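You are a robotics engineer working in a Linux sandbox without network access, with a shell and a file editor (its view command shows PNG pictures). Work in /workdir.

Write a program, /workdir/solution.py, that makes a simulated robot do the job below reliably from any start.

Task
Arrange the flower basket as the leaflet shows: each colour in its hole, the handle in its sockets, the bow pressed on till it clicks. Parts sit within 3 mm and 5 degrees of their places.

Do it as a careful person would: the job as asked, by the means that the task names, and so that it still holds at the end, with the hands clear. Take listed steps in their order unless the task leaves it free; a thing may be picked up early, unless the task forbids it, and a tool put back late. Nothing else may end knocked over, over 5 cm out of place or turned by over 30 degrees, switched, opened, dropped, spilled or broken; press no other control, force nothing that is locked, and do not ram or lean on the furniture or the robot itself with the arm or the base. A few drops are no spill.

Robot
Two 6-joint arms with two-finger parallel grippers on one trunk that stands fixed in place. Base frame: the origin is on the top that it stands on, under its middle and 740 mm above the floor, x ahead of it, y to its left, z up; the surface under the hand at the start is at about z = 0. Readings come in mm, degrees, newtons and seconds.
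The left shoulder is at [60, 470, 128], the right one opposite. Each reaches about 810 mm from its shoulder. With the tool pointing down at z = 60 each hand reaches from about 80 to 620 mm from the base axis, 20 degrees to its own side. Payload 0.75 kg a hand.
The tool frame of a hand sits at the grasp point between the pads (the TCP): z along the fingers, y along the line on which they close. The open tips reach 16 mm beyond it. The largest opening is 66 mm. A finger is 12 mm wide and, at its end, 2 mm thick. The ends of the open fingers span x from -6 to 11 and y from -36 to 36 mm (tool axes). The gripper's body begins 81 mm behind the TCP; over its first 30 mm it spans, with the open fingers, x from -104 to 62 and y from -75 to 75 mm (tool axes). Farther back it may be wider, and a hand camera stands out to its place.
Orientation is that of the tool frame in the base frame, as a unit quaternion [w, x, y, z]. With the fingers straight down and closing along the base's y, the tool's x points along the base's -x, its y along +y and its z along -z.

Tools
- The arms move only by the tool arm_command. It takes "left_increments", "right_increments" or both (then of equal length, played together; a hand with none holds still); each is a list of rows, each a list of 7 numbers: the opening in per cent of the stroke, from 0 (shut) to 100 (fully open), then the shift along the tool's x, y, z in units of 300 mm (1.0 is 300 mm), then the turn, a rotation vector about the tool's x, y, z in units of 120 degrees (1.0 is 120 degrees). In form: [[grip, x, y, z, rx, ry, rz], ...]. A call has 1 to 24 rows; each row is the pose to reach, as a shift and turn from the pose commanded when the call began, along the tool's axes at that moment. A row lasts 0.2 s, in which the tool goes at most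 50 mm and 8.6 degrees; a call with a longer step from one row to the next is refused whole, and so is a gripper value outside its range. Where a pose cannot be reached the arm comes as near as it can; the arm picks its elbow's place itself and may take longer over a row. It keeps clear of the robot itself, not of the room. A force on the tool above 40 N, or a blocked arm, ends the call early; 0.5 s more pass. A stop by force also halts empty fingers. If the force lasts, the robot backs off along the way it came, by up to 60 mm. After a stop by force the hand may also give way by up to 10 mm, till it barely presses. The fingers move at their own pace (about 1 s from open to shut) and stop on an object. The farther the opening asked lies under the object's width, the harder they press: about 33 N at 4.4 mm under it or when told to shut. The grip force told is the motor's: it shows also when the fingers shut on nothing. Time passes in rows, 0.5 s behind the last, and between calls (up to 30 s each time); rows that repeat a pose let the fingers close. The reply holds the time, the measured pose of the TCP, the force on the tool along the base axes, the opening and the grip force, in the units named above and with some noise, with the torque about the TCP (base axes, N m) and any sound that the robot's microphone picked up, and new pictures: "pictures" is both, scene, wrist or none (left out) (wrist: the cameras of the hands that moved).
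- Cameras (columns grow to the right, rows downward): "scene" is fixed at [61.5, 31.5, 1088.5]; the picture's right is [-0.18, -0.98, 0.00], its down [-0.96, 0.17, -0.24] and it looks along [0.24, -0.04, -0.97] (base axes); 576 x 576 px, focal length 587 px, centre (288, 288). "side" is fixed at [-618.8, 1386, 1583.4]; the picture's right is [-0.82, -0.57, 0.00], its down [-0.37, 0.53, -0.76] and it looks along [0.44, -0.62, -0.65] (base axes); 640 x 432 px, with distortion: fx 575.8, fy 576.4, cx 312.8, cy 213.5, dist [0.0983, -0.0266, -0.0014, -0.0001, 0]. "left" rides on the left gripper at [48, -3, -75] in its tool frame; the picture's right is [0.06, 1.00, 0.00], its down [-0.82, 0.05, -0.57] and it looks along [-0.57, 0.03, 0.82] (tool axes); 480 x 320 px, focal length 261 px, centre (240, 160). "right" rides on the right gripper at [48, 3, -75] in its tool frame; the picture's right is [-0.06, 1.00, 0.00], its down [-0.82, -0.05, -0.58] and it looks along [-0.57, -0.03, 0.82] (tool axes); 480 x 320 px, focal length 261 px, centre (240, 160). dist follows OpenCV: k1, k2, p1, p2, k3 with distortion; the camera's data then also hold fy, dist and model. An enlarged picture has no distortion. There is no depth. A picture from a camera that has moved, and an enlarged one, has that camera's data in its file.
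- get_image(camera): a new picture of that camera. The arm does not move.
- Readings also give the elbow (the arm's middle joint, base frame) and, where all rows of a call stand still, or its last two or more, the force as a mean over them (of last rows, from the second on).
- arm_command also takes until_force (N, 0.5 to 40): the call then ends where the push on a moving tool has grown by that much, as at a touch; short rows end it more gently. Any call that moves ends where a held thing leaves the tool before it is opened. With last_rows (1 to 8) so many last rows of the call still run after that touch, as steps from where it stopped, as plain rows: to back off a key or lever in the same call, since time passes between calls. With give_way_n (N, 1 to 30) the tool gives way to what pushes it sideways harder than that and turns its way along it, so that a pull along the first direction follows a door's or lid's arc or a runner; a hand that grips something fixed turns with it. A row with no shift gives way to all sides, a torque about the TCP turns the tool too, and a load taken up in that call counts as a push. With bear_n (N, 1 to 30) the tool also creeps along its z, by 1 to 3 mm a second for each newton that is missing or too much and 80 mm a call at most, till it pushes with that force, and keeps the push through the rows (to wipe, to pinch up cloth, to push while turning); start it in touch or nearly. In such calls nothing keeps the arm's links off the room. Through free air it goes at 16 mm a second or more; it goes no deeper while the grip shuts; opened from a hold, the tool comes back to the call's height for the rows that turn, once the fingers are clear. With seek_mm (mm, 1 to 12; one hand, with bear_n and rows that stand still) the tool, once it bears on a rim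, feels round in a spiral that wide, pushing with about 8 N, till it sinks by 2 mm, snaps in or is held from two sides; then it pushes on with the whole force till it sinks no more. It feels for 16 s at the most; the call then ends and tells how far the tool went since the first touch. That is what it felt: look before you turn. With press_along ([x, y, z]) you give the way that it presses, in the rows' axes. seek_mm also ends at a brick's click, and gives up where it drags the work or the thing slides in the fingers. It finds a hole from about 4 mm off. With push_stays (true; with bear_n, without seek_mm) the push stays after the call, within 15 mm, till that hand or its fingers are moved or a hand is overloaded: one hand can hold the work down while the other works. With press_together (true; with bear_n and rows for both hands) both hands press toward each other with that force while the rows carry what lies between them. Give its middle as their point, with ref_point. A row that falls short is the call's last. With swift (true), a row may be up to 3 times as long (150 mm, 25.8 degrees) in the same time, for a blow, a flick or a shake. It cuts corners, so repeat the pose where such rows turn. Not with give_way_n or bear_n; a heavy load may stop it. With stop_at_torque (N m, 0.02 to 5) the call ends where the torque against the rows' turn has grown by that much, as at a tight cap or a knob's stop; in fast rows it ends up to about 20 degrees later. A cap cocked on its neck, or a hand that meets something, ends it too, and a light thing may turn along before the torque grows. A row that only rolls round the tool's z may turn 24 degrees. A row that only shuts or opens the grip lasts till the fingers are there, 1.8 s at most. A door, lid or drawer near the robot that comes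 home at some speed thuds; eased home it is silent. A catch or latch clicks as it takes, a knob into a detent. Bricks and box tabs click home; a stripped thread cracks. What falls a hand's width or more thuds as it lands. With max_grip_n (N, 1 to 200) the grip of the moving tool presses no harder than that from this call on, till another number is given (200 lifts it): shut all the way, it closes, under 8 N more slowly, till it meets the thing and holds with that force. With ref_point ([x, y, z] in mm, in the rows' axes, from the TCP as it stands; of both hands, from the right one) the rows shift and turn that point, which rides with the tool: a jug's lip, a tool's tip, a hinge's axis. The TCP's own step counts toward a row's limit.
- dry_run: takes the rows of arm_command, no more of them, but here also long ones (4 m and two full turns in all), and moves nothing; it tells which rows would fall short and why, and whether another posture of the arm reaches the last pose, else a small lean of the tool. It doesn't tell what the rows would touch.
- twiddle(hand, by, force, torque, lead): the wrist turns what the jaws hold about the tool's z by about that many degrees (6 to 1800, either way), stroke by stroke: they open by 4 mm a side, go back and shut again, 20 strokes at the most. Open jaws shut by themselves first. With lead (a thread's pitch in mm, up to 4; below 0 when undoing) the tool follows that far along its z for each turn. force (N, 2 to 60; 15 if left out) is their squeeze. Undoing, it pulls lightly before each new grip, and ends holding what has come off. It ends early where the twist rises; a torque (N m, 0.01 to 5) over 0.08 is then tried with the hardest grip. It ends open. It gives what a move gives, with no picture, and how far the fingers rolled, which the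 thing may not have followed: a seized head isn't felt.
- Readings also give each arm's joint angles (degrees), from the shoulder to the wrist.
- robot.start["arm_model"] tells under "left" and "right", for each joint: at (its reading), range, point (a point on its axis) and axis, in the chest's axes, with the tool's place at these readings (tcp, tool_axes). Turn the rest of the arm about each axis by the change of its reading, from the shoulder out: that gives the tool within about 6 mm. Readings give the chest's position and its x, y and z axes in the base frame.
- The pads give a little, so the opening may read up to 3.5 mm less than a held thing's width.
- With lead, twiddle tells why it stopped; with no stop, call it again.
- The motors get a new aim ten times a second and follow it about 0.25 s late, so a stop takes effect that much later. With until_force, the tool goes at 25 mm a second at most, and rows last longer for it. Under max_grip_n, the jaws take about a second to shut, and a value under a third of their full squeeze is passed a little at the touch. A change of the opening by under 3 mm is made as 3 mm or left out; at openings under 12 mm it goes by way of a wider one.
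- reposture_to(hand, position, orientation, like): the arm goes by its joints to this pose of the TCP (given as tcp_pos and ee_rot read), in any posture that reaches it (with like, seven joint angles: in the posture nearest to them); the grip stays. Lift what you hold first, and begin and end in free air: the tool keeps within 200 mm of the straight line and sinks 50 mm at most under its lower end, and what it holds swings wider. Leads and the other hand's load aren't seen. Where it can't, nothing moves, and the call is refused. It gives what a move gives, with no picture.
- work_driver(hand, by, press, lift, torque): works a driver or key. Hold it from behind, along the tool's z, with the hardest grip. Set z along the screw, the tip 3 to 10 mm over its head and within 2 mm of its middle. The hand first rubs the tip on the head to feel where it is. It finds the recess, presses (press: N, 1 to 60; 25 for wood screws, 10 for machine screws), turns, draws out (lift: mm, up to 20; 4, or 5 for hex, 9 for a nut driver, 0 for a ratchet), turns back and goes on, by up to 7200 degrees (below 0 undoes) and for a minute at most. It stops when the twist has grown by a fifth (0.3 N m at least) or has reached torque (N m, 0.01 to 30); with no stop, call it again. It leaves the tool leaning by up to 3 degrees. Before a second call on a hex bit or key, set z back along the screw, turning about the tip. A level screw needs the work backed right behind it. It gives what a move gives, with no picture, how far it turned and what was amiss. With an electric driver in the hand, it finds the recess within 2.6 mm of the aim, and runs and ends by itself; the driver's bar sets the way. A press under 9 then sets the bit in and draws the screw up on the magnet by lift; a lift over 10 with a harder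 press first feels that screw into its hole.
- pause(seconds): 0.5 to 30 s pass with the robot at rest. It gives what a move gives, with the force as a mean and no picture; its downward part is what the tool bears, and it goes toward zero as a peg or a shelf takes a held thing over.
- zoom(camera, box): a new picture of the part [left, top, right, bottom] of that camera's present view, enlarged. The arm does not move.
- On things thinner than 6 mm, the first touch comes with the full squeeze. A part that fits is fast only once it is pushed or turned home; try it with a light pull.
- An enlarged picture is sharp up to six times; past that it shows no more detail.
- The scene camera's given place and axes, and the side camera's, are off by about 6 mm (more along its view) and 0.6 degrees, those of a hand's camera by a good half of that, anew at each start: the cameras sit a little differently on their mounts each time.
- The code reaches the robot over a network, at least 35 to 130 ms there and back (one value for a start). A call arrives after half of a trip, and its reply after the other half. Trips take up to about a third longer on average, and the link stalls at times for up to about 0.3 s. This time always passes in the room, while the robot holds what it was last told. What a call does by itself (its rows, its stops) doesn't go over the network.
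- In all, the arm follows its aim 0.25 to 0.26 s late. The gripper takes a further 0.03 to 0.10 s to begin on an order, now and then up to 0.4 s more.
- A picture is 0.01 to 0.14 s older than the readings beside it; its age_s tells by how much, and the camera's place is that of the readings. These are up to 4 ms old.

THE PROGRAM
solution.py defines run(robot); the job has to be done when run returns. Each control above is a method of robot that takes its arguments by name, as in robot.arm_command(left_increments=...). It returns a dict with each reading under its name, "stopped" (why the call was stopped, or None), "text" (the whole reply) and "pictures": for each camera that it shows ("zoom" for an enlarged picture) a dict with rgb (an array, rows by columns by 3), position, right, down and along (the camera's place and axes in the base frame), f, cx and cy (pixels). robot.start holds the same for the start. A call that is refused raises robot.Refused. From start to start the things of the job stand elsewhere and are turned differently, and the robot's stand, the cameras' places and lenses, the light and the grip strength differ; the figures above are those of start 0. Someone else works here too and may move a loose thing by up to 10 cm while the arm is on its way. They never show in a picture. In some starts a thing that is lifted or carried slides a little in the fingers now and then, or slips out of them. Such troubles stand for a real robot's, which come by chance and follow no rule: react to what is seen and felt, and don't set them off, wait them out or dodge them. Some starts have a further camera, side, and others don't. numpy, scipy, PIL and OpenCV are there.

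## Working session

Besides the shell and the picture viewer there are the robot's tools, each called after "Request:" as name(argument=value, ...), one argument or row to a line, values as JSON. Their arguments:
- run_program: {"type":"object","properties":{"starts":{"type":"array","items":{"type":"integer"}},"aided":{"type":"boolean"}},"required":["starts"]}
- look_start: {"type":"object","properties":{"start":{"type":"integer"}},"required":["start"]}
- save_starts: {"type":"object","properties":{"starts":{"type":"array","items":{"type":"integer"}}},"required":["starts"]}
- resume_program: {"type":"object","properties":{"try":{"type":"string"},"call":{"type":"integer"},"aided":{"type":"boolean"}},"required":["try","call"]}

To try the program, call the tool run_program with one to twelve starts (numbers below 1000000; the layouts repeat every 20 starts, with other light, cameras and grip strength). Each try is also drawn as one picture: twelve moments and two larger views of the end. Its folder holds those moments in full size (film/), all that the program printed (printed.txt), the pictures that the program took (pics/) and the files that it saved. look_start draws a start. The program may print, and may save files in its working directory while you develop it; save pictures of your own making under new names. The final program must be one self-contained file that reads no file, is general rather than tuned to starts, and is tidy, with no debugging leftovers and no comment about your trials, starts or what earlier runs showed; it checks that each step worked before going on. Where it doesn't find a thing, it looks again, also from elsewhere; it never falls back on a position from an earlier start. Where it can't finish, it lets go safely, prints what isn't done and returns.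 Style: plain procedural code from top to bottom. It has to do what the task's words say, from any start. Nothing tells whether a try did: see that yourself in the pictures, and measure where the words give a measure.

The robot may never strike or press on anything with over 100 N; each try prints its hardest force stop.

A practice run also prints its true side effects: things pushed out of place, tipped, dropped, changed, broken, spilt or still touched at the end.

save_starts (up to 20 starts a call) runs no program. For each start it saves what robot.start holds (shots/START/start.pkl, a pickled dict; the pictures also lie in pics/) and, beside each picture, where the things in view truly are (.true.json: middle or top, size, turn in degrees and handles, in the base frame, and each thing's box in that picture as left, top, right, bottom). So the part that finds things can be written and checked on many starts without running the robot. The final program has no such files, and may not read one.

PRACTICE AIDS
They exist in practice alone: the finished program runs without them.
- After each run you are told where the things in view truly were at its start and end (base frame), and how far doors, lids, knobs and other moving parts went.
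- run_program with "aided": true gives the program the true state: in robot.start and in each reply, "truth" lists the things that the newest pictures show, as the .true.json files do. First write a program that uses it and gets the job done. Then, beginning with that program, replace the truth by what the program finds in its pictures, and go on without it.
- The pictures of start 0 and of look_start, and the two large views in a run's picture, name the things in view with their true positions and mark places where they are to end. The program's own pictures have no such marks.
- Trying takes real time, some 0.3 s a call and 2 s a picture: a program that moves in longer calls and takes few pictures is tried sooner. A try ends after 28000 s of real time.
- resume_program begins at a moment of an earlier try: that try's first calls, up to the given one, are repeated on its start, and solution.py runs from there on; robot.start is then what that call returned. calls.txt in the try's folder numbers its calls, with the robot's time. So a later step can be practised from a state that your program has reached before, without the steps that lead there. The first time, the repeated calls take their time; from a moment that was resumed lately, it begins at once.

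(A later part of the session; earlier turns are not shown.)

```bash
cd /workdir && cat src/p0_base.py src/p1_motion.py
```

```text
"""Arranges the flower basket as its leaflet shows.

All places are in the board frame: millimetres from the middle of the parts board, at table height.
The grid printed on the board calibrates the scene camera and both arms.
"""
import itertools

import cv2
import numpy as np
from scipy.sparse.csgraph import dijkstra
from scipy.spatial import ConvexHull
from scipy.spatial.transform import Rotation

ARMS = ('left', 'right')
SIDE = {'left': 1, 'right': -1}
OTHER = {'left': 'right', 'right': 'left'}
X, Y, Z = np.eye(3)
BOARD_Z = 6.0
BOARD_HALF = (150.0, 400.0)

STATE = {}
ARM = {}
THING = {}


class Trouble(Exception):
    """A step did not work."""


# ---------------------------------------------------------------- geometry

def unit(v):
    v = np.asarray(v, float)
    return v / np.maximum(np.linalg.norm(v, axis=-1, keepdims=True), 1e-9)


def norm(v):
    return np.linalg.norm(v, axis=-1)


def turn(v):
    """Rotation matrix of a rotation vector in degrees."""
    return Rotation.from_rotvec(np.radians(v)).as_matrix()


def turn_of(R):
    return np.degrees(Rotation.from_matrix(R).as_rotvec())


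def about(axis, deg):
    """Rotation matrices about the x (0), y (1) or z (2) axis."""
    c, s = np.cos(np.radians(deg)), np.sin(np.radians(deg))
    R = np.zeros(np.shape(deg) + (3, 3))
    i, j = (axis + 1) % 3, (axis + 2) % 3
    R[..., axis, axis] = 1
    R[..., i, i] = R[..., j, j] = c
    R[..., j, i], R[..., i, j] = s, -s
    return R


def angle(a, b):
    return np.degrees(np.arccos(np.clip((unit(a) * unit(b)).sum(-1), -1, 1)))


def swing(a, b):
    """The shortest rotation that takes direction a to direction b."""
    return turn(unit(np.cross(a, b)) * angle(a, b))


def tool_axes(z, y):
    """Tool orientation with the fingers along z, closing as nearly along y as can be."""
    z = unit(z)
    x = unit(np.cross(y, z))
    return np.stack([x, np.cross(z, x), z], -1)


def pointing(heading, lean):
    """Tool pointing down, with its hand camera looking along heading, leant that way by lean."""
    return about(2, heading) @ about(1, 180.0 - np.asarray(lean))


def from_quat(q):
    return Rotation.from_quat([q[1], q[2], q[3], q[0]]).as_matrix()


def to_quat(R):
    return np.roll(Rotation.from_matrix(R).as_quat(), 1).tolist()


# ---------------------------------------------------------------- arm kinematics

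UPPER, FORE, HAND = 305.85, 300.0, 199.75
BEND = 11.227
Q_LOW = np.array([-150.0, -85, 27, -150, 14, -168])
Q_HIGH = np.array([150.0, 62, 165, 150, 119, 168])
# Errors of an arm: joint zeros, camera place and turn, base place and turn, sag under weight.
ERROR_SIZE = np.array([1, 1, 1, 3, 3, 3, 3.5, 3.5, 3.5, .4, .4, .4, 20, 20, 3, .3, .3, 1.5, .08, .15, .4])


def chain(q):
    """Tool pose, joint points and joint axes, from the shoulder, for joint angles q."""
    q = np.asarray(q, float)
    A = about(2, q[..., 0])
    elbow = (A @ about(1, q[..., 1] + BEND))[..., 2] * UPPER
    B = A @ about(1, q[..., 1] + q[..., 2] - 90)
    wrist = elbow + B[..., 0] * FORE
    C = B @ about(0, q[..., 3])
    R = C @ about(1, q[..., 4]) @ about(0, q[..., 5]) @ about(1, 90.0)
    points = np.stack([0 * elbow, 0 * elbow, elbow, wrist, wrist, wrist], -2)
    axes = np.stack([A[..., 2], A[..., 1], A[..., 1], B[..., 0], C[..., 1], R[..., 2]], -2)
    return wrist + R[..., 2] * HAND, R, points, axes


def solve_chain(p, R):
    w = p - R[..., 2] * HAND
    d = norm(w)
    at_shoulder = np.arccos(np.clip((UPPER ** 2 + d ** 2 - FORE ** 2) / (2 * UPPER * d), -1, 1))
    at_elbow = np.arccos(np.clip((UPPER ** 2 + FORE ** 2 - d ** 2) / (2 * UPPER * FORE), -1, 1))
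    q0 = np.degrees(np.arctan2(w[..., 1], w[..., 0]))
    q1 = np.degrees(np.arctan2(norm(w[..., :2]), w[..., 2]) - at_shoulder) - BEND
    q2 = 180 - np.degrees(at_elbow) + BEND
    M = np.swapaxes(about(2, q0) @ about(1, q1 + q2 - 90), -1, -2) @ R @ about(1, -90.0)
    wrist = [np.arctan2(M[..., 1, 0], -M[..., 2, 0]), np.arccos(np.clip(M[..., 0, 0], -1, 1)),
             np.arctan2(M[..., 0, 1], M[..., 0, 2])]
    return np.stack([q0, q1, q2, *np.degrees(wrist)], -1)


def within_limits(q):
    return np.all((q > Q_LOW) & (q < Q_HIGH), -1)


def weight_torque(q):
    _, R, P, A = chain(q)
    masses = [(P[..., 2, :] / 2, 0.8, 2), ((P[..., 2, :] + P[..., 3, :]) / 2, 0.7, 3),
              (P[..., 3, :] + 90 * R[..., 2] - 10 * R[..., 0], 0.7, 6)]
    torque = np.zeros(np.shape(q))
    for centre, mass, joints in masses:
        torque[..., :joints] += (np.cross(centre[..., None, :] - P, -mass * Z) * A).sum(-1)[..., :joints]
    return torque / 100


def joint_error(arm, q):
    e = ARM[arm]['error']
    return e[:6] + weight_torque(q) * [0, e[18], e[19], e[20], e[20], 0]


def true_chain(arm, q):
    """As chain, in the board frame and with the arm's calibrated errors."""
    e = ARM[arm]['error']
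    p, R, P, A = chain(q + joint_error(arm, q))
    B = turn(e[15:18]) @ ARM[arm]['base'][1]
    base = ARM[arm]['base'][0] + e[12:15]
    return p @ B.T + base, B @ R, P @ B.T + base, A @ B.T


def joints_for(arm, p, R):
    """The joint readings at which the tool truly has this pose."""
    e = ARM[arm]['error']
    B = turn(e[15:18]) @ ARM[arm]['base'][1]
    q = solve_chain((p - ARM[arm]['base'][0] - e[12:15]) @ B, B.T @ R)
    return q - joint_error(arm, q - e[:6])


def pose(arm):
    return true_chain(arm, ARM[arm]['q'])[:2]


def read_joints(arm, reply):
    """Joint angles that agree best with all the readings."""
    s = SIDE[arm]
    told = np.array(reply[arm + '_joint angles'])[[0, 1, 3, 4, 5, 6]] * [-s, 1, 1, -s, 1, -s]
    p, R, P, A = chain(told)
    shoulder = ARM[arm]['shoulder']
    to_tool = np.radians(np.cross(A, p - P)).T
    to_elbow = np.radians(np.cross(A, P[2] - P)).T * [1, 1, 0, 0, 0, 0]
    M = np.vstack([to_tool / 0.1, A.T / 0.06, to_elbow / 0.15, np.eye(6) / 0.05])
    b = np.r_[(reply[arm + '_tcp_pos'] - shoulder - p) / 0.1, turn_of(from_quat(reply[arm + '_ee_rot']) @ R.T) / 0.06,
              (reply[arm + '_elbow'] - shoulder - P[2]) / 0.15, np.zeros(6)]
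    return told + np.linalg.lstsq(M, b, rcond=None)[0]


# ---------------------------------------------------------------- moving

STROKE = 66.0
SAG = np.array([0, 0.165, 0.2, 0.6, 0.2, 0])
FRICTION = np.array([0.3, 0.42, 0.5, 0.22, 0.15, 0.3])
COMPLIANCE = np.array([1.4, 0.3, 0.42, 5.0, 2.0, 5.0])
FRICTION_BY_LOAD = np.array([0, 0.05, 0, 0, 0, 0])


def call(name, **arguments):
    reply = getattr(STATE['robot'], name)(**arguments)
    take_readings(reply)
    return reply


def take_readings(reply):
    for arm in ARMS:
        if reply.get(arm + '_tcp_pos') is not None:
            ARM[arm].update(q=read_joints(arm, reply), width=reply[arm + '_grip_width'],
                            force=np.array(reply[arm + '_force']))


def start_arms(robot):
    STATE.update(robot=robot, clicked=False)
    start = robot.start
    for arm in ARMS:
        shoulder = np.array(start['arm_model'][arm]['point'][1]) + [0, 0, round(start['chest position'][2])]
        R = from_quat(start[arm + '_ee_rot'])
        cam = camera(start['pictures'][arm])
        ARM[arm] = {'shoulder': shoulder, 'base': (shoulder, np.eye(3)), 'error': np.zeros(len(ERROR_SIZE)),
                    'mount': (R.T @ (cam['p'] - start[arm + '_tcp_pos']), R.T @ cam['R']), 'lens': (cam['f'], cam['c']),
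                    'views': [], 'slack': np.zeros((2, 6)), 'opening': STROKE, 'load': None, 'way_back': None, 'blocked': [], 'clicked': False}
    take_readings(start)


def friction(q):
    return FRICTION + FRICTION_BY_LOAD * abs(weight_torque(q))


def lead(arm, q, way):
    """How far the soft joints' command must lie beyond q for them to arrive there, moving that way."""
    slack = ARM[arm]['slack']
    learnt = slack[0] * (1 - way) / 2 + slack[1] * (1 + way) / 2
    return -SAG * weight_torque(q) + way * friction(q) + learnt


def reset_aim(arm, q=None):
    """Gives the arm an absolute command, so that its commanded pose is known."""
    q = ARM[arm]['q'] if q is None else q
    aim = q + lead(arm, q, 0)
    p, R = chain(aim)[:2]
    call('reposture_to', hand=arm, position=(p + ARM[arm]['shoulder']).tolist(), orientation=to_quat(R))
    ARM[arm].update(aim=aim, aim_lost=False, pull=np.zeros(6))


def send(arm, aims, **options):
    """Plays commanded joint angles as rows. True if nothing stopped them."""
    state = ARM[arm]
    for first in range(0, len(aims), 24):
        part = np.array(aims[first:first + 24])
        p0, R0 = chain(state['aim'])[:2]
        p, R = chain(part)[:2]
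        grip = np.full((len(part), 1), 100 * state['opening'] / STROKE)
        rows = np.hstack([grip, (p - p0) @ R0 / 300, turn_of(R0.T @ R) / 120])
        reply = call('arm_command', **{arm + '_increments': rows.tolist()}, **options)
        state['clicked'] |= any('snap' in text or 'click' in text for text in reply['text'].splitlines() if 'heard' in text)
        for aim in part:
            state.update(aim=aim, pull=np.clip(state['pull'] + (aim - state['aim']) / friction(aim), -1, 1))
        stopped = reply['stopped'] or 'out of reach' in reply['text']
        if stopped:
            state.update(aim=state['q'] + lead(arm, state['q'], 0), aim_lost=True, pull=np.zeros(6))
        if state['load'] and state['width'] < 0.5 * state['held_width']:
            name, state['load'] = state['load'][0], None
            del THING[name]
            raise Trouble('the ' + name + ' slipped out of the fingers')
        if stopped:
            return False
    return True


def follow(arm, path, learn=True):
    """Follows joint readings, one a row, making up for sag and friction."""
    state = ARM[arm]
    path = np.vstack([state['q'], path])
    index = np.arange(1, len(path))
    span = path[np.minimum(index + 1, len(path) - 1)] - path[np.maximum(index - 2, 0)]
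    way = np.tanh(span / 0.04)
    aims = [state['aim']]
    for aim in path[1:] + lead(arm, path[1:], way):
        (p0, p1), (R0, R1) = chain([aims[-1], aim])[:2]
        steps = int(max(norm(p1 - p0) / 46, norm(turn_of(R0.T @ R1)) / 8.2, abs(aim - aims[-1]).max() / 12)) + 1
        aims += list(np.linspace(aims[-1], aim, steps + 1)[1:])
    if not send(arm, aims[1:]):
        state['blocked'] += [state['q'] + 0.5 * unit(path[-1] - state['q'])] * (not state['way_back'])
        raise Trouble('the ' + arm + ' arm was stopped on its way')
    if learn:
        miss = np.clip(path[-1] - state['q'], -0.4, 0.4) * 0.35 * (abs(way[-1]) > 0.7)
        state['slack'] = np.clip(state['slack'] + miss * [way[-1] < 0, way[-1] > 0], -0.6, 0.6)


def eased(count):
    """Fractions of a way in count full steps, with shorter ones at its end."""
    steps = np.ones(int(np.ceil(count)) or 1)
    if count > 1.5:
        steps = np.r_[0.6, steps[1:], 0.45, 0.2]
    return np.cumsum(steps) / steps.sum()


def line(arm, p, R, step, learn=True):
    """Moves the tool along a straight line, by step millimetres a row."""
    p0, R0 = pose(arm)
    spin = turn_of(R0.T @ R)
    t = eased(max(norm(p - p0) / step, norm(spin) / 5))[:, None]
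    path = joints_for(arm, p0 + t * (p - p0), R0 @ turn(t * spin))
    if np.any(path < Q_LOW - 6) or np.any(path > Q_HIGH + 6):
        raise Trouble('a straight move lies out of reach')
    follow(arm, path, learn)


def nudge(arm, points, shifts, spin, lever):
    """A small step that shifts these points, which ride with the tool, and turns the tool; a degree counts as lever millimetres.

    A joint that turns back has to cross its dead zone, which is inexact, so such joints are spared where possible.
    """
    state = ARM[arm]
    tool, T, P, A = true_chain(arm, state['q'])
    weights = np.array([1, 1, 0.7]) / np.sqrt(len(points))
    M = np.vstack([np.radians(np.cross(A, tool + T @ point - P)).T * weights[:, None] for point in points] + [lever * A.T])
    b = np.r_[(shifts * weights).ravel(), lever * spin]
    choices = []
    for used in map(np.array, itertools.product((0.0, 1.0), repeat=6)):
        step = used * np.linalg.solve((M * used).T @ (M * used) + 0.1 * np.eye(6), (M * used).T @ b)
        crossing = used * (np.sign(step) - state['pull'])
        cost = norm(M @ step - b) ** 2 + 0.1 * step @ step + norm(0.05 * crossing * norm(M.T)) ** 2
        choices.append((cost, step + 0.8 * crossing * friction(state['q'])))
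    step = min(choices, key=lambda choice: choice[0])[1]
    if not send(arm, [state['aim'] + step / max(1, abs(step).max() / 2.5)]):
        raise Trouble('the ' + arm + ' arm was stopped on its way')


def home_in(arm, p, R, points, way, step, within=None):
    """Comes down the way to a pose in small steps, then, if within is given, brings the points that near their places."""
    steps, lever = None, max(0.7, norm(points).max() / 100)
    for count in itertools.count():
        tool, T = pose(arm)
        miss, spin = tool + points @ T.T - p - points @ R.T, turn_of(R @ T.T)
        height = miss.mean(0) @ way
        steps = steps or max(1, int(height / step + 0.7))
        error = max(norm(miss * [1, 1, 0.5]).max(), norm(spin) * lever / 2)
        if count >= steps and (not within or count >= steps + 5 or error < within * (1 + 0.12 * (count - steps))):
            note('home_in', count - steps, miss.ravel(), -spin)
            return
        down = np.clip(height / max(steps - count, 1.3 if within else 1), -step, 1.3 * step)
        nudge(arm, points, 0.65 * (height * way - miss) - down * way, 0.55 * spin, lever)


def press(arm, point, travel):
    """Pushes straight down with this point of the tool, ever harder, till a click is heard or the point has sunk this far."""
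    state = ARM[arm]
    tool, T, P, A = true_chain(arm, state['q'])
    per_newton = COMPLIANCE * np.cross(A, P - tool - T @ point)[:, 2] / 1000
    rest, first = state['aim'], state['force'][2]
    for force in range(4, 50, 3):
        if state['clicked'] or tool[2] - pose(arm)[0][2] > travel or state['force'][2] > min(first + 30, 34):
            break
        if not send(arm, [rest + force * per_newton]):
            return
        note('press', force, pose(arm)[0] - tool, turn_of(pose(arm)[1] @ T.T), state['force'], state['width'])
    send(arm, np.linspace(state['aim'], rest, 7)[1:])


def set_opening(arm, width, **options):
    ARM[arm]['opening'] = float(np.clip(width, 0, STROKE))
    send(arm, [ARM[arm]['aim']], **options)


def sweep(arm, waypoints, gaps_at=None):
    """Moves by the joints through the waypoints, slowly where the gaps to other things are small."""
    corners = np.vstack([ARM[arm]['q'], waypoints])
    dense = np.vstack([np.linspace(a, b, 50) for a, b in zip(corners, corners[1:])])
    p, R = chain(dense)[:2]
    cost = np.maximum(norm(np.diff(p, axis=0)) / 36, norm(turn_of(np.swapaxes(R[:-1], 1, 2) @ R[1:])) / 7)
    cost = np.maximum(cost, abs(np.diff(dense, axis=0)).max(1) / 9)
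    if gaps_at:
        cost /= np.clip(gaps_at(dense[1:]) / 28, 0.15, 1)
    cost = np.r_[0, np.cumsum(cost + 1e-9)]
    t = eased(cost[-1]) * cost[-1]
    follow(arm, np.column_stack([np.interp(t, cost, column) for column in dense.T]))
```

```bash
cd /workdir && cat src/p6_skills.py
```

```text
# ---------------------------------------------------------------- getting about

def travel(arm, goal):
    """Takes the arm to these joint readings round all obstacles."""
    if ARM[arm]['aim_lost']:
        reset_aim(arm)
    for margin, count in ((16, 25), (15, 50), (9, 80), (4, 120)):
        path = find_path(arm, goal, margin, count)
        if path is not None:
            solids = surroundings(arm)
            note('travel', arm, margin, len(path))
            return sweep(arm, path, lambda q: (gaps_along(arm, q, solids) * [1, 3]).min(1))
        if norm(goal - park_joints(arm)) > 1 and not ARM[OTHER[arm]]['load']:
            park(OTHER[arm])
    raise Trouble('the ' + arm + ' arm found no free way')


def park(arm):
    if abs(ARM[arm]['q'] - park_joints(arm)).max() > 4:
        travel(arm, park_joints(arm))


def watch(arm, name, points, radius, along=None):
    """Takes an empty hand to where its camera sees these points of a thing. True if there is such a place."""
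    q = viewpoint(arm, points, obstacles(but=[name]) + arm_solids(OTHER[arm]), radius, along)
    if q is not None:
        ARM[arm]['opening'] = STROKE
        travel(arm, q)
        look_by_hand(arm)
    return q is not None


# ---------------------------------------------------------------- finding

ORDER = ['block', *HOLES, 'handle', 'bow']


def overview():
    """Pictures of the work top, taken by the hands from high up."""
    pictures = []
    for arm in ARMS:
        for x, y, z, heading, lean in FURTHER_VIEWS:
            q = joints_for(arm, np.array([x, SIDE[arm] * y, z]), pointing(SIDE[arm] * heading, lean))
            if gaps_along(arm, q[None], surroundings(arm)).min() > 18:
                travel(arm, q)
                pictures.append(look_by_hand(arm))
        park(arm)
    return pictures


def relocate(name, p, R):
    """Notes a thing's new pose. What is fitted into the basket goes along with it."""
    p0, R0 = where(name)
    spin = turn(turn_of(R @ R0.T))
    whole = name in ('basket', 'block') and fitted(name)
    for thing in [THING[other] for other in THING if fitted(other)] if whole else [THING[name]]:
        thing.update(p=p + spin @ (thing['p'] - p0), R=spin @ thing['R'])


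def sits(name):
    """True if a part that rests is in its place."""
    if not fitted(ANCHOR[name]):
        return False
    (p, R), (goal, axes) = where(name), goal_of(name)
    note('sits', name, p - goal, turn_of(as_held(name, R, axes) @ axes.T))
    if name == 'bow':
        return STATE['clicked'] and norm(p - goal) < 8
    height, tilt = {'block': (2.4, 2.5), 'handle': (7.0, 3.0)}.get(name, (4.0, 15.0))
    return norm((p - goal)[:2]) < 6 and abs(p - goal)[2] < height and angle(R[:, 2], axes[:, 2]) < tilt


def find(name, tiles, pictures):
    """Searches the scene camera's pictures and those of the hands for a thing."""
    score, p, R = best_guess(name, tiles + pictures, len(tiles))
    if score < 0.45:
        score, p, R = best_guess(name, tiles + pictures)
    note('find', name, score, p, R is not None and R[:, 2])
    if p is None or score < 0.25 and not confirmed(name, tiles, p, R, False):
        THING.pop(name, None)
    elif name in ('basket', 'block') and fitted(name):
        relocate(name, p, as_held(name, R, THING[name]['R']))
    else:
        THING[name] = {'p': p, 'R': R, 'views': [], 'fitted': name == 'basket'}


def look_round(pictures=None):
    """Checks that all things are where they were, and searches for those that are not."""
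    for arm in ARMS:
        park(arm)
    if 'leaflet' not in THING:
        find('leaflet', [look_closely('scene', [[x, y, 0] for x in (130, 280) for y in (-330, 330)], 0)], [])
    tiles = [look_closely('scene', corners_of([x, y, 10], [150, 185, 0]), 0) for x in (-180, 100) for y in (-335, 0, 335)]
    for name in ['basket'] * (not fitted('block')) + ORDER:
        if not holder(name) and (name not in THING or not confirmed(name, tiles, *where(name))):
            note('missing', name, name in THING)
            was_fitted, pictures = fitted(name), pictures or overview()
            find(name, tiles, pictures)
            if was_fitted and name in THING and not fitted(name):
                accept(name)


def refit(name, views, older=()):
    """Fits a resting thing to new pictures and to those that showed it there before."""
    thing = THING[name]
    every = [*views, *older]
    loose = looseness(name)
    score, p, R = climb(name, every, thing['p'][None], thing['R'][None], loose, lambda p, R: likelihood(name, p, R), (1.2, 0.8, 0.5, 0.3))
    p, R, shares, cov = fit_outline(name, every, p, as_held(name, R, thing['R']), 0.6 * loose, (2, 1.5, 1, 0.8, 0.8))
    note('refit', name, 'score', score, 'shares', shares, 'p', p, 'z', R[:, 2], 'moved', p - thing['p'], angle(R[:, 2], thing['R'][:, 2]))
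    if shares[:len(views)].max() < 0.45 or score < 0.2:
        del THING[name]
        raise Trouble('the ' + name + ' is not where it was')
    relocate(name, p, R)
    thing['views'] = every[:4]


def inspect(name):
    """Looks at a resting thing from near by, with the scene camera as a second eye."""
    p, R = where(name)
    points = extent(name, p, R)
    middle = np.array([p, (p + points.mean(0)) / 2 if name == 'handle' else p - 0.5 * STEM.get(name, 0) * R[:, 2]])
    for arm in sorted(ARMS, key=lambda arm: norm(ARM[arm]['base'][0] - p)):
        older = [look_closely('scene', points, 25)]
        if watch(arm, name, middle, norm(points - middle.mean(0)).max()):
            return refit(name, [look_closely(arm, points, 15)], older)
    refit(name, older)


# ---------------------------------------------------------------- picking up

def holder(name):
    return next((arm for arm in ARMS if ARM[arm]['load'] and ARM[arm]['load'][0] == name), None)


def hold(arm, name, p, R):
    """Notes that the arm holds a part, which has this pose now."""
    tool, T = pose(arm)
    ARM[arm]['load'] = (name, (p - tool) @ T, T.T @ R)


def present_grasp(arm):
    state = ARM[arm]
    return grasp(*state['load'][1:], state['width'], min(state['width'] + 10, STROKE), 0)


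def best_fit(arm):
    """How well the held part can be fitted as it is held, and in which pose."""
    name = ARM[arm]['load'][0]
    return best_pose(arm, name, present_grasp(arm), *goal_of(name), RISE[name], obstacles(but=[name]))


def as_held(name, R, like):
    """Of the poses that look the same as R, the one nearest to like."""
    if name in HOLES:
        return swing(like[:, 2], R[:, 2]) @ like
    return R @ about(2, 180.0 * (R[:, 1] @ like[:, 1] < 0))


def pick(name, arm, grip, at):
    """Picks a part up with this grasp."""
    state, thing = ARM[arm], THING[name]
    park(OTHER[arm])
    P, T = tool_for((grip['p'], grip['R']), *at)
    way, rise = way_out(T), lift_of(name, at[1])
    set_opening(arm, grip['opening'])
    travel(arm, joints_for(arm, P + (rise + 8) * way, T))
    line(arm, P + rise * way, T, 4.0)
    look_by_hand(arm)
    refit(name, [look_closely(arm, extent(name, *at), 12)], thing['views'])
    at = thing['p'], as_held(name, levelled(name, thing['R']), at[1])
    P, T = tool_for((grip['p'], grip['R']), *at)
    state['way_back'] = P + rise * way, T
    if rise > 30:
        line(arm, P + 26 * way, T, 6.0)
    home_in(arm, P, T, np.array([[3, 0, 12.0]]), way, 4.0, 0.9)
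    set_opening(arm, 0, max_grip_n=10 if name in HOLES else 25)
    note('width', state['width'])
    if not -5 < state['width'] - grip['width'] < 4 or state['width'] < 1.2:
        set_opening(arm, grip['opening'])
        del THING[name]
        raise Trouble('the fingers missed the ' + name)
    state['held_width'] = state['width']
    hold(arm, name, *at)
    thing['views'] = []
    line(arm, pose(arm)[0] + 0.45 * rise * way, T, 3.0, False)
    line(arm, P + rise * way, T, 8.0)
    state['way_back'] = None
    if name != 'handle':
        check_load(arm, [look_closely(arm, extent(name, *where(name)), 15)])


def check_load(arm, views):
    """Fits what the arm holds to the pictures."""
    name, place, axes = ARM[arm]['load']
    p0, R0 = where(name)
    T = pose(arm)[1]

    def prior(p, R):
        return np.exp(-0.05 * norm((p - p0) @ T / [5, 1.5, 5]) ** 2 - 0.05 * norm(turn_of(R @ R0.T) @ T / [8, 15, 8]) ** 2)

    places = p0 + np.array([[x, 0, z] for x in (-4, 0, 4) for z in (-8, -4, 0, 4)]) @ T.T
    pivoted = crossed(places, turn(np.arange(-24, 25, 1.5)[:, None] * T[:, 1]) @ R0)
    score, p, R = climb(name, views, *pivoted, np.r_[2, 2, 2, np.full(3, 1.5 if name == 'handle' else 4)], prior, (1.5, 1.0, 0.5, 0.3))
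    doubt = [3, 0.5, 3, 1.5, 8, 5] if name == 'bow' else [3, 1, 3, 5, 8, 5]
    p, R, shares, _ = fit_outline(name, views, p0, R0, doubt, (2, 1.5, 1, 0.8, 0.8), T, (p, as_held(name, R, R0)))
    hold(arm, name, p, R)
    note('load', name, 'score', score, 'shares', shares, 'in hand', ARM[arm]['load'][1], 'change', ARM[arm]['load'][1] - place, turn_of(ARM[arm]['load'][2] @ axes.T))
    return shares.max() > 0.45


def let_go(arm, rise):
    """Opens the fingers and draws the hand up."""
    state = ARM[arm]
    name, opening = state['load'][0], present_grasp(arm)['opening']
    THING[name] = dict(zip('pR', where(name)), views=[], fitted=False)
    state['load'] = None
    set_opening(arm, opening)
    tool, T = pose(arm)
    line(arm, tool + 0.4 * rise * way_out(T), T, 4.0)
    line(arm, tool + rise * way_out(T), T, 8.0)
    state['way_back'] = None


def lay_down(arm):
    """Sets the held part down on the board, where it can be picked up well."""
    name = ARM[arm]['load'][0]
    drops = (1, 3, 6) + (11, 17, 25, 35) * (name in HOLES)
    score, p, R = best_rest(arm, name, present_grasp(arm), resting_places(name, fitting_grasps(name)), drops)
    if p is None and name not in HOLES:
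        middles, radii = arm_spheres(arm, ARM[arm]['q'], present_grasp(arm)['opening'], ARM[arm]['load'])
        p, R = free_poses(name, BOARD_Z + where(name)[0][2] - (middles[0, :, 2] - radii).min(), where(name)[1])
        score, p, R = best_rest(arm, name, present_grasp(arm), (p, R, -norm(p - where(name)[0]) / 100))
    note('lay', name, score, p)
    if p is None:
        raise Trouble('there is no place to lay the ' + name + ' down')
    P, T = tool_for(ARM[arm]['load'][1:], p, R)
    travel(arm, joints_for(arm, P + 28 * Z, T))
    line(arm, P + 10 * Z, T, 6.0)
    home_in(arm, P, T, np.array([[3, 0, 12.0]]), Z, 3.5)
    let_go(arm, 28)
    inspect(name)


def take(name, plan):
    """Picks a part up by this plan and, unless it can be fitted as it is held, lays it down again."""
    if plan is None:
        raise Trouble('the hands cannot get at the ' + name)
    _, arm, grip, at, ready = plan
    note('plan', name, plan[0], arm, grip['p'], grip['R'][:, 2], ready)
    ARM[arm]['ready'] = ready
    pick(name, arm, grip, at)
    if not ready:
        lay_down(arm)


def fetch(name):
    """Picks a part up so that it can be fitted. Returns the arm."""
    for arm in ARMS:
        if ARM[arm]['load'] and not (holder(name) == arm and ARM[arm]['ready'] and best_fit(arm)[0] > -np.inf):
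            lay_down(arm)
    for _ in range(5):
        if holder(name):
            return holder(name)
        plan = plan_pick(name)
        other = in_the_way(name, plan)
        if other:
            inspect(other)
            take(other, plan_pick(other, aside=True))
        else:
            take(name, plan)
    raise Trouble('the ' + name + ' could not be taken so that it fits')


# ---------------------------------------------------------------- fitting

DEPTH = dict({name: HOLE_DEPTH for name in HOLES}, block=36 - BLOCK_RISE, handle=PIN - 1, bow=STUD_TOP - STUD_FOOT)
ENDS = dict({name: np.array([-STEM[name] * Z]) for name in HOLES}, block=np.array([[0, -65, -36.0], [0, 65, -36]]),
            handle=np.array([[0, -SPAN, -LEG - PIN], [0, SPAN, -LEG - PIN]]), bow=np.zeros((1, 3)))


def above(arm, height):
    """The tool's pose that holds its part this high above its place."""
    name = ARM[arm]['load'][0]
    p, R = goal_of(name)
    return tool_for(ARM[arm]['load'][1:], p + height * R[:, 2], as_held(name, R, where(name)[1]))


def miss_of(name):
    """How far the part's ends lie beside and above their places."""
    p, R = where(name)
    goal, axes = goal_of(name)
    return (p + ENDS[name] @ R.T - goal - ENDS[name] @ as_held(name, axes, R).T) @ axes


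def close_ups(name, eyes):
    """Enlarged pictures of a part and of where it goes in."""
    goal, axes = goal_of(name)
    mouths = goal + (ENDS[name] + DEPTH[name] * Z) @ axes.T
    views = [look_closely(eye, np.vstack([extent(name, *where(name)), mouths]), 16) for eye in eyes]
    if name == 'handle':
        views += [look_closely(eye, [mouth - 5 * Z, mouth + 45 * Z], 22) for eye in eyes[1:] for mouth in mouths]
    return views


def measure(arm, eyes):
    """Measures the held part against the part that takes it. Returns its miss."""
    name = ARM[arm]['load'][0]
    anchor = ANCHOR[name]
    views = close_ups(name, eyes)
    doubt = [1.5, 1, 1, 0.3, 0.5, 0.3] if anchor == 'handle' else [0.4, 0.4, 0.2 * (anchor == 'block') + 0.01, 0.01, 0.01, 0.3]
    p, R, shares, _ = fit_outline(anchor, views, *where(anchor), doubt)
    note('anchor', anchor, shares, p - where(anchor)[0], turn_of(R @ where(anchor)[1].T))
    if shares.max() < 0.4:
        raise Trouble('the ' + anchor + ' is not where it was')
    relocate(anchor, p, R)
    anchored = [on_anchor(cam, anchor) for cam in views]
    note('shifts', *[(a['p'] - b['p']).round(1) for a, b in zip(anchored, views)], np.array([a['doubt'] for a in anchored]))
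    if not check_load(arm, anchored):
        ARM[arm]['ready'] = False
        raise Trouble('the ' + name + ' is not seen in the fingers')
    note('miss', miss_of(name).ravel())
    return miss_of(name)


def lower(arm, height, step, within=None):
    name, place, axes = ARM[arm]['load']
    home_in(arm, *above(arm, height), place + ENDS[name] @ axes.T, Z, step, within)


def lead_in(arm):
    """Carries the held part to its place, lines it up by sight and lowers its ends in. Returns the cameras that watch it."""
    state = ARM[arm]
    name, depth = state['load'][0], DEPTH[state['load'][0]]
    score, p, R = best_fit(arm)
    note('bring', name, score)
    state['clicked'] = False
    if score == -np.inf:
        raise Trouble('the ' + name + ' cannot be fitted as it is held')
    travel(arm, joints_for(arm, *tool_for(state['load'][1:], p + RISE[name] * Z, R)))
    look_by_hand(arm)
    state['way_back'] = pose(arm)
    line(arm, *above(arm, RISE[name] - 9), 4.0)
    goal, axes = goal_of(name)
    mouths = goal + (ENDS[name] + depth * Z) @ axes.T
    points = np.vstack([mouths + Z, mouths + 10 * Z])
    if name in ('handle', 'bow'):
        points = np.vstack([points, goal + np.array([[0, 0.8, 0], [0, -0.8, 0]]) @ axes.T * (SPAN if name == 'handle' else 25) + 11 * Z])
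    watched = watch(OTHER[arm], name, points, norm(points - points.mean(0)).max() + 20, unit(pose(arm)[1][:, 1] * [1, 1, 0]))
    eyes = ['scene'] + [arm] * (name != 'handle') + [OTHER[arm]] * watched
    checkpoint(name + '_over')
    for attempt in range(6):
        measure(arm, eyes)
        if rate(arm, name, present_grasp(arm), goal[None], as_held(name, axes, where(name)[1])[None], depth, obstacles(but=[name]))[0] == -np.inf:
            state['ready'] = state['ready'] and attempt == 0
            raise Trouble('the ' + name + ' has shifted in the fingers')
        if name == 'handle':
            line(arm, *above(arm, RISE[name] - 12), 2.0)
            measure(arm, eyes)
        for allowed in (0.9, 1.3, 2.2 if name == 'handle' else 1.8):
            lower(arm, depth + 4, 2.5, 0.9)
            beside = norm(measure(arm, eyes)[:, :2]).max()
            if not allowed < beside < 3.5:
                break
        if beside <= allowed:
            for _ in range(2):
                lower(arm, depth - 7, 2.0)
                sunk = depth - measure(arm, eyes)[:, 2].max()
                if sunk > 3.5 or state['clicked']:
                    return eyes
                if sunk < 1.5:
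                    break
        line(arm, *above(arm, RISE[name] - 4), 3.0, False)
        line(arm, *above(arm, RISE[name] - 10), 3.0)
    raise Trouble('the ' + name + ' did not go in')


def click_on(arm):
    """Presses the bow on till it clicks: in the grip or, if it slides there, with the shut fingertips."""
    state = ARM[arm]
    set_opening(arm, 0, max_grip_n=200)
    press(arm, state['load'][1], 9.0)
    let_go(arm, 30)
    if not state['clicked']:
        set_opening(arm, 0)
        state['way_back'] = tool, T = pose(arm)
        tips = np.array([3, 0, 16.5])
        home_in(arm, goal_of('bow')[0] + 22 * Z - T @ tips, T, tips[None], Z, 4.0, 1.2)
        home_in(arm, goal_of('bow')[0] + 17 * Z - T @ tips, T, tips[None], Z, 3.0)
        press(arm, tips, 10.0)
        line(arm, tool, T, 6.0)
        state['way_back'] = None
        set_opening(arm, 30)
    STATE['clicked'] = state['clicked']


def put_in(arm):
    """Fits the held part and checks how it sits."""
    name = ARM[arm]['load'][0]
    eyes = lead_in(arm)
    checkpoint(name + '_in')
    lower(arm, 2.0 if name in (*HOLES, 'bow') else -1.0, 3.5)
    note('down', miss_of(name).ravel(), ARM[arm]['force'])
    click_on(arm) if name == 'bow' else let_go(arm, 40)
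    refit(name, [on_anchor(cam, ANCHOR[name]) for cam in close_ups(name, eyes)])
    if not accept(name):
        raise Trouble('the ' + name + ' does not sit in its place')


def accept(name):
    """Notes a part as fitted if it sits in its place."""
    if sits(name):
        (p, R), (goal, axes) = where(name), goal_of(name)
        if name in HOLES:
            p, R = np.r_[p[:2], goal[2]], swing(Z, np.r_[(p - goal)[:2], STEM[name]]) @ axes
        elif name == 'handle':
            p, R = goal, axes
        THING[name].update(p=p, R=as_held(name, R, axes), views=[], fitted=True)
    return fitted(name)


def recover():
    """Draws the hands back into free air."""
    for arm in ARMS:
        way_back, ARM[arm]['way_back'] = ARM[arm]['way_back'], None
        if way_back:
            tool, T = pose(arm)
            line(arm, tool + max(way_back[0][2] - tool[2], 0) * way_out(T), T, 4.0, False)


def fit(name):
    """Takes a close look at a part and, unless it sits in its place, puts it there."""
    for thing in ['basket', name] if name == 'block' else [name]:
        if thing not in THING:
            raise Trouble('the ' + thing + ' was not found')
        if not holder(name):
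            inspect(thing)
    if holder(name) or not accept(name):
        put_in(fetch(name))


def arrange():
    """Fits all parts in the leaflet's order, each with a few tries, and looks over all of them between the steps."""
    tries = dict.fromkeys(ORDER, 0)
    while max(tries.values()) < 8:
        name = (undone() or ORDER)[0]
        try:
            recover()
            look_round()
            if not undone():
                return
            name = undone()[0]
            checkpoint(name)
            fit(name)
        except (Trouble, STATE['robot'].Refused) as trouble:
            print('Trying again:', trouble)
            note('TROUBLE', trouble)
        tries[name] += 1
    raise Trouble('there were too many tries at the ' + name)


def undone():
    return [name for name in ORDER if not fitted(name)]


def withdraw():
    """Sets down whatever the hands still hold, and takes them out of the way."""
    for arm in ARMS:
        for step in (recover, lambda: ARM[arm]['load'] and lay_down(arm), lambda: 'pole' in STATE and park(arm)):
            try:
                step()
            except (Trouble, STATE['robot'].Refused) as trouble:
                print('While withdrawing:', trouble)
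```

```bash
cd /workdir && cat src/p5_planning.py; cat src/dev_hooks.py
```

```text
# ---------------------------------------------------------------- planning

def grasp(place, R, width, opening, merit, final=True):
    """A way to hold a thing: its pose in the tool frame, the openings, and whether it can be fitted from there."""
    return {'p': np.array(place, float), 'R': R, 'width': width, 'opening': opening, 'merit': merit, 'final': final}


def slanted(pitch, skew=0.0):
    """The axes, in the tool frame, of a thing that hangs at this slant within the pads' plane and this skew out of it."""
    return about(1, pitch) @ about(0, 180.0 + skew)


def flower_grasps(name):
    seen = 18 if STEM[name] > 70 else 35
    grasps = [grasp([2.5, 0, 8], slanted(pitch), 21, 32, -abs(pitch - 20) / 30 - 2 * (not 0 <= pitch <= seen))
              for pitch in range(-55, 56, 5)]
    for pitch, skew in itertools.product(range(-120, 121, 10), (0, -15, 15, -30, 30, -42, 42)):
        if abs(pitch) > 40:
            grasps.append(grasp([2.5, 0, 8], slanted(pitch, skew), 21, 29, -1 - abs(skew) / 15, False))
        if abs(pitch) > 50 and not skew:
            R = slanted(pitch)
            grasps += [grasp([3, 0, 12.5] + 21 * R[:, 2], R, 9.5, 18, -5, False), grasp([3, 0, 13.5] + 34 * R[:, 2], R, 5, 15, -8, False)]
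    return grasps


def upright_grasps(held_at, depth, width, opening):
    """For a thing that is held across its x, at this point of it and this far along the fingers."""
    turns = [slanted(pitch) @ about(2, 90.0) for pitch in range(-45, 46, 5)]
    return [grasp([3, 0, depth] - R @ held_at, R, width, opening, -angle(-R[:, 2], Z) / 20) for R in turns]


GRASPS = {name: flower_grasps(name) for name in HOLES}
GRASPS.update(block=upright_grasps(-8 * Z, 10, 56, STROKE), handle=upright_grasps(0 * Z, 9, 11, 26),
              bow=upright_grasps(9 * Z, 10.5, 14, 26) + [dict(grip, merit=grip['merit'] - 3) for grip in upright_grasps(9 * Z, 14, 14, 22)])
RISE = dict({name: 50.0 for name in HOLES}, block=42.0, handle=54.0, bow=32.0)


def same_poses(name, p, R):
    """All poses in which a thing looks as it does at these."""
    spins = about(2, np.arange(0, 360, 10.0) if name in HOLES else np.array([0, 180.0]))
    R = np.reshape(R, (-1, 1, 3, 3)) @ spins
    return np.repeat(np.reshape(p, (-1, 3)), len(spins), 0), R.reshape(-1, 3, 3)


def tool_for(hold, p, R):
    """The tool's pose when a thing, at this pose in the tool frame, has the pose p, R."""
    T = R @ hold[1].T
    return p - T @ hold[0], T


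def way_out(T):
    """Upward, but within the plane between the pads."""
    return unit(Z - T[..., 2:, 1] * T[..., 1])


def leeway(q):
    """Degrees to the nearest limit of the joints. The wrist bends less far toward the block on its back."""
    high = Q_HIGH - np.maximum(0, -25 * np.cos(np.radians(q[..., 5:]))) * [0, 0, 0, 0, 1, 0]
    return np.minimum(q - Q_LOW, high - q).min(-1)


def rate(arm, name, grip, p, R, rise, solids):
    """How well the hand gets at the thing, at each of these poses, with this grasp. Hopeless ones are -inf."""
    P, T = tool_for((grip['p'], grip['R']), p, R)
    q = joints_for(arm, P + np.array([0, 0.3, 0.6, 1])[:, None, None] * rise * way_out(T), T)
    room = leeway(q).min(0)
    good = np.nonzero((room > 2) & (abs(T[:, 2, 1]) < 0.65))[0]
    scores = np.full(len(P), -np.inf)
    if len(good):
        low = clearance(*arm_spheres(arm, q[0, good], grip['opening']), FLOOR)
        good = good[low > 1.2]
    if len(good):
        middles, radii = arm_spheres(arm, q[:, good].reshape(-1, 6), grip['opening'])
        radii = np.where(radii > 0, radii + 3, 0)
        gap = np.minimum(clearance(middles, radii, solids, 10.0), clearance(middles[:, radii > 0], radii[radii > 0], FLOOR, 10.0))
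        gap = gap.reshape(4, -1).min(0)
        lean = angle(T[good, :, 2], -Z)
        merit = grip['merit'] - 8 / (1 + gap.clip(0)) - 12 / room[good] - 12 * abs(T[good, 2, 1]) - (lean / 60) ** 4
        scores[good] = np.where(gap > 1, merit, -np.inf)
    return scores


def best_pose(arm, name, grip, p, R, rise, solids):
    """Of all the poses that look the same, the one that suits this grasp best, and its score."""
    p, R = same_poses(name, p, R)
    scores = rate(arm, name, grip, p, R, rise, solids)
    return scores.max(), p[scores.argmax()], R[scores.argmax()]


def surroundings(arm):
    """The solids that an arm, with what it holds, has to keep clear of."""
    return obstacles(but=(ARM[arm]['load'] or ())[:1]) + arm_solids(OTHER[arm], extra=8.0)


def gaps_along(arm, q, solids):
    """The gaps that the arm leaves to the solids and, at a third of their size, to the floor."""
    middles, radii = arm_spheres(arm, q, max(ARM[arm]['width'], ARM[arm]['opening']), ARM[arm]['load'])
    gaps = np.column_stack([clearance(middles, radii, solids), clearance(middles, radii, FLOOR, 90.0) / 3])
    for blocked in ARM[arm]['blocked']:
        gaps[:, 0] = np.minimum(gaps[:, 0], distance_moved(q, blocked) / 4 - 15)
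    return np.where(leeway(q)[:, None] > -3, gaps, -100)


def distance_moved(a, b):
    return (np.radians(abs(a - b)) * [520, 520, 420, 200, 260, 130]).sum(-1) * 0.7


def stations(arm, ends, count):
    """Joint readings that a path may lead through: round its ends, and high up between them."""
    random = np.random.default_rng(count)
    p, R = true_chain(arm, ends[0] + random.uniform(0, 1, (count, 1)) * (ends[1] - ends[0]))[:2]
    nodes = [[park_joints(arm)], joints_for(arm, p + random.uniform([-120, -60, 30], [30, 60, 260], (count, 3)), R)]
    for end, other in (ends, ends[::-1]):
        p, R = true_chain(arm, end)[:2]
        shifts = unit(random.normal([0, 0, 0.8], 1, (count, 3))) * random.uniform(25, 220, (count, 1))
        shifts[:12] = np.kron([[30], [70], [140]], [Z, -R[:, 2], -X, unit(ARM[arm]['base'][0] - p) + Z])
        near = joints_for(arm, p + shifts, R)
        blend = random.uniform(0, 1, (count, 1)) * (random.uniform(size=(count, 6)) < 0.5)
        nodes += [near, near + blend * (other - near), near + blend * (park_joints(arm) - near)]
    return np.vstack(nodes)


def find_path(arm, goal, margin, count):
    """Waypoints for the joints that keep this margin from everything, as far as the path's two ends allow."""
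    solids = surroundings(arm)
    ends = np.array([ARM[arm]['q'], goal])
    at_ends = np.minimum(gaps_along(arm, ends, solids), margin) - [1.5, 0.7]
    nodes = stations(arm, ends, count)
    nodes = np.vstack([ends, nodes[(leeway(nodes) > 2) & (gaps_along(arm, nodes, solids).min(1) > margin)]])
    lengths = distance_moved(nodes[:, None], nodes) + 60
    tolls, cleared = np.zeros(len(nodes)), set()
    for _ in range(6 * count):
        way, before = [1], dijkstra(lengths + tolls, indices=0, return_predecessors=True)[1]
        while way[0] > 0:
            way.insert(0, before[way[0]])
        if way[0] < 0:
            break
        for a, b in sorted(set(zip(way, way[1:])) - cleared):
            q = np.linspace(nodes[a], nodes[b], int(lengths[a, b] / 14))
            needed = (at_ends + distance_moved(q[:, None], ends)[..., None] * [0.15, 0.06]).min(1).clip(max=margin)
            if np.any(gaps_along(arm, q, solids) < needed):
                lengths[a, b] = lengths[b, a] = np.inf
                tolls[[a, b]] += 60
                break
            cleared.add((a, b))
        else:
            return nodes[way[1:]]
    return None


def viewpoint(arm, points, solids, radius, along=None):
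    """Joint readings from which the hand's camera sees the points, and this far round them, if it can along this line."""
    middle = points.mean(0)
    random = np.random.default_rng(0)
    count = 8000
    reach = max(160.0, 2.0 * radius) + random.uniform(0, 1, count) ** 1.5 * 160
    dip, heading = random.uniform(15, 80, count), random.uniform(0, 360, count)
    R = about(2, heading) @ about(1, 90 + dip) @ about(2, random.normal(-90, 45, count)) @ about(0, -9.0)
    eyes = middle - reach[:, None] * (R @ about(0, 9.0))[..., 2]
    q = joints_for(arm, *tool_for(ARM[arm]['mount'], eyes, R))
    merit = -reach / 100 - 10 / leeway(q).clip(1) - distance_moved(q, ARM[arm]['q']) / 1500
    if along is None:
        merit -= abs(dip - 45) / 25 + 6 * (0.7 - np.sin(np.radians(angle(eyes - middle, STATE['scene']['p'] - middle)))).clip(0)
    else:
        merit -= abs(dip - 35) / 20 + 3 * (about(2, heading)[..., 1] @ along) ** 2
    order = np.argsort(-merit)
    order = order[leeway(q[order]) > 4]
    place, axes = ARM[arm]['mount']
    cam = dict(hand_camera(arm), p=place, R=axes, tool=(0 * Z, np.eye(3)), width=STROKE, rgb=np.zeros((320, 480)))
    uv = project(cam, place + (points - eyes[order, None]) @ R[order] @ axes.T)
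    order = order[(in_picture(cam, uv, 20) & (sample(finger_mask(cam, 7), uv) == 0)).all(1)]
    for first in range(0, len(order), 60):
        some = order[first:first + 60]
        for point in points:
            some = some[in_sight(eyes[some], point, solids) > 1.5] if len(some) else some
        if len(some):
            some = some[(gaps_along(arm, q[some], surroundings(arm)) > [20, 13]).all(1)]
        if len(some):
            return q[some[0]]
    return None


def goal_of(name):
    """Where a part belongs, going by the part that takes it."""
    if name in HOLES:
        p, R = where('block')
        return p + R @ [*HOLES[name], STEM[name] - HOLE_DEPTH], R
    p, R = where('handle' if name == 'bow' else 'basket')
    return p + R[:, 2] * {'block': BLOCK_RISE, 'handle': LEG + 1, 'bow': STUD_FOOT}[name], R


def levelled(name, R):
    """The pose of a flower or the bow, spun about its long axis till the fingers would close level on it."""
    if name == 'bow':
        return tool_axes(Z - R[2, 1] * R[:, 1], R[:, 1])
    if name not in HOLES or R[2, 2] > 0.95:
        return R
    return tool_axes(R[:, 2], np.cross(Z, R[:, 2]))


def fitting_grasps(name):
    """The arms and grasps with which a part can be put in its place, and their scores there.

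    A part may pivot a little in the fingers, so a grasp counts for less if its neighbours do not work.
    """
    solids = obstacles(but=[name])
    grips = [grip for grip in GRASPS[name] if grip['final']]
    apart = np.array([[norm(turn_of(a['R'].T @ b['R'])) + (a['width'] != b['width']) * 90 for a in grips] for b in grips])
    found = []
    for arm in ARMS:
        scores = np.array([best_pose(arm, name, grip, *goal_of(name), RISE[name], solids)[0] for grip in grips])
        risks = ((apart < 6) * 1.5 + (apart < 11)) @ np.isinf(scores)
        found += [(score - risk, arm, grip) for score, risk, grip in zip(scores, risks, grips) if score > -np.inf]
    return found


def lift_of(name, R):
    """How far a part is lifted straight up from where it rests."""
    return 25.0 if name in HOLES and R[2, 2] < 0.9 else RISE[name]


def free_poses(name, height, R):
    """Poses of a part on the board, at this height and turned from R about the upright, that are clear of all else."""
    spots = np.array([[x, s * y, height] for s in (1, -1) for x in (-115, -80, -45, -10, 20) for y in (0, 70, 130, 180, 230, 290, 350)])
    p, R = crossed(spots, about(2, np.arange(0, 360, 30.0)) @ R)
    spheres = as_spheres(SHAPE[name]['solids'])
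    middles = p[:, None] + spheres[:, :3] @ np.swapaxes(R, 1, 2)
    free = clearance(middles, spheres[:, 3], obstacles(but=[name])) > 24
    free &= np.all(abs(middles[..., :2]) < np.subtract(BOARD_HALF, 14), (1, 2))
    return p[free], R[free]


def resting_places(name, fitting):
    """Free poses on the board from which a part can be picked up and fitted, and how well."""
    lying = about(1, np.degrees(np.arccos(9.5 / STEM[name]))) if name in HOLES else np.eye(3)
    p, R = free_poses(name, BOARD_Z + {'block': 36, 'bow': 0}.get(name, 11), lying)
    p, R = np.repeat(p, 2, 0), (R[:, None] @ about(2, np.array([0, 180.0]))).reshape(-1, 3, 3)
    solids = obstacles(but=[name])
    scores = np.full(len(p), -30.0)
    for score, arm, grip in sorted(fitting, key=lambda entry: -entry[0])[:24]:
        scores = np.maximum(scores, rate(arm, name, grip, p, R, lift_of(name, lying), solids) + score - grip['merit'])
    scores = np.repeat(scores.reshape(-1, 2).max(1), 2) - norm(p - where(name)[0]) / 400
    best = np.argsort(-scores)[:160]
    return p[best], R[best], scores[best]


def best_rest(arm, name, grip, places, drops=(1, 3, 6)):
    """Of these places, the one that is best for letting a part go from this grasp, just above the board, and its score.

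    Where a flower's head cannot be brought low, its stem slants down to the board.
    """
    p, R, later = places
    if name in HOLES and abs(grip['R'][1, 2]) > 0.1:
        p, R, later = *same_poses(name, p[:60], R[:60]), np.repeat(later[:60], 36)
    elif name in HOLES:
        R = R @ tool_axes(grip['R'][:, 2], Y).T @ grip['R']
    solids = obstacles(but=[name])
    for drop in drops if len(p) else ():
        slanting = turn(unit(np.cross(R[..., 2], Z)) * np.degrees(max(drop - 4, 0) / STEM.get(name, np.inf))) @ R
        scores = rate(arm, name, grip, p + drop * Z, slanting, 25.0, solids) + later - grip['merit'] - drop / 2
        if scores.max() > -np.inf:
            return scores.max(), p[scores.argmax()] + drop * Z, slanting[scores.argmax()]
    return -np.inf, None, None


def plan_pick(name, ignoring=(), aside=False):
    """The best way to pick a part up: score, arm, grasp, pose, and whether it can be fitted straight away. None if there is no way."""
    p, R = where(name)
    R = levelled(name, R)
    solids = obstacles(but=[name, *ignoring])
    fitting = fitting_grasps(name)
    direct, indirect = [], []
    for score, arm, grip in [] if aside else fitting:
        here, *at = best_pose(arm, name, grip, p, R, lift_of(name, R), solids)
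        direct += [(score + here - grip['merit'], arm, grip, at, True)] * bool(here > -np.inf)
    if max([plan[0] for plan in direct], default=-np.inf) < -9 and name != 'handle':
        picks = [(*best_pose(arm, name, grip, p, R, lift_of(name, R), solids), arm, grip) for arm in ARMS for grip in GRASPS[name]]
        picks = sorted([pick for pick in picks if pick[0] > -np.inf], key=lambda pick: -pick[0])
        places = resting_places(name, fitting) if picks else None
        for here, p1, R1, arm, grip in picks[:60]:
            there = best_rest(arm, name, grip, places)[0] if len(indirect) < 12 else -np.inf
            indirect += [(here + there - 2, arm, grip, (p1, R1), False)] * bool(there > -np.inf)
    return max(direct + indirect, key=lambda plan: plan[0], default=None)


def in_the_way(name, plan):
    """A loose part that is better laid aside before this one is picked up by this plan, if there is one."""
    score = plan[0] if plan else -np.inf
    if score > -17:
        return None
    distances = {other: norm((where(other)[0] - where(name)[0])[:2]) for other in (*HOLES, 'bow')
                 if other != name and other in THING and not fitted(other)}
    near = [other for other in sorted(distances, key=distances.get) if distances[other] < 170]
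    for size in (1, 2):
        groups = itertools.combinations(near[:4], size)
        better, group = max([((plan_pick(name, group) or [-np.inf])[0], group) for group in groups], default=(-np.inf, None))
        if better > score + 3:
            return group[0]
    return None
import pickle, time, os, traceback
DEV = {'n': 0, 'log': [], 'pic': 0, 't0': time.time(), 'time': 0}
np.set_printoptions(precision=2, suppress=True, linewidth=200)
_call = call
def call(name, **kw):
    r = _call(name, **kw)
    DEV['n'] += 1
    DEV['time'] = r.get('time_s') or DEV['time']
    DEV['last'] = r
    if DEV['time'] > DEV.get('limit', 3300): raise SystemExit('time guard')
    if r.get('truth'): DEV['truth'] = r['truth']
    if r.get('stopped'): note('STOPPED', r['stopped'])
    extra = [l for l in r['text'].splitlines() if not l.startswith(('time_s', 'left_', 'right_', 'chest', 'pictures', 'truth', 'taken', 'head pan')) and 'joints allow' not in l]
    if extra and name != 'zoom': note('text:', ' | '.join(extra)[:400])
    return r
_with_picture = with_picture
def with_picture(name, picture):
    cam = _with_picture(name, picture)
    os.makedirs('cams', exist_ok=True)
    DEV['pic'] = cam['id'] = DEV['n']
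    ok, buf = cv2.imencode('.png', cam['rgb'][..., ::-1], [cv2.IMWRITE_PNG_COMPRESSION, 1])
    pickle.dump(dict(cam, rgb=buf, tag=DEV.get('tag', '')), open('cams/%04d.pkl' % DEV['n'], 'wb'))
    return cam
def note(*a):
    print('[%d %.0fs]' % (DEV['n'], DEV['time']), *[np.round(x, 2) if isinstance(x, (float, np.ndarray)) else x for x in a], file=open('log.txt', 'a'))
def checkpoint(name):
    note('CHECKPOINT', name, 'real %.0fs' % (time.time() - DEV['t0']))
    DEV.setdefault('cks', []).append(name)
    if DEV['cks'].count(name) > 1: name += str(DEV['cks'].count(name))
    pickle.dump(({k: v for k, v in STATE.items() if k != 'robot'}, ARM, {k: dict(t, views=[dict(c, images={}) for c in t['views']]) for k, t in THING.items()}, DEV['n']), open('ck_%s.pkl' % name, 'wb'))
def restore(robot, path):
    s, a, t, n = pickle.load(open('/workdir/' + path, 'rb'))
    STATE.update(s); ARM.update(a); THING.update(t); DEV['n'] = n; STATE['robot'] = robot
_fit_outline = fit_outline
def fit_outline(name, views, *a, **k):
    r = _fit_outline(name, views, *a, **k)
    if os.path.isdir('cams'):
        os.makedirs('fits', exist_ok=True)
        for cam in views:
            if cam.get('id', 0) > DEV['n'] - 4:
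                f = 'fits/%04d.pkl' % cam['id']
                old = pickle.load(open(f, 'rb')) if os.path.exists(f) else []
                pickle.dump(old + [(name, r[0], r[1], cam['p'])], open(f, 'wb'))
    return r
_send = send
def send(arm, aims, **o):
    a0, q0 = ARM[arm]['aim'].copy(), ARM[arm]['q'].copy()
    r = _send(arm, aims, **o)
    with open('moves.pkl', 'ab') as f: pickle.dump(dict(arm=arm, n=DEV['n'], a0=a0, q0=q0, aims=np.array(aims), q=ARM[arm]['q'].copy(), force=ARM[arm]['force'], torque=np.array(DEV['last'][arm + '_wrist_torque']), tag=DEV.get('tag', '')), f)
    return r
```

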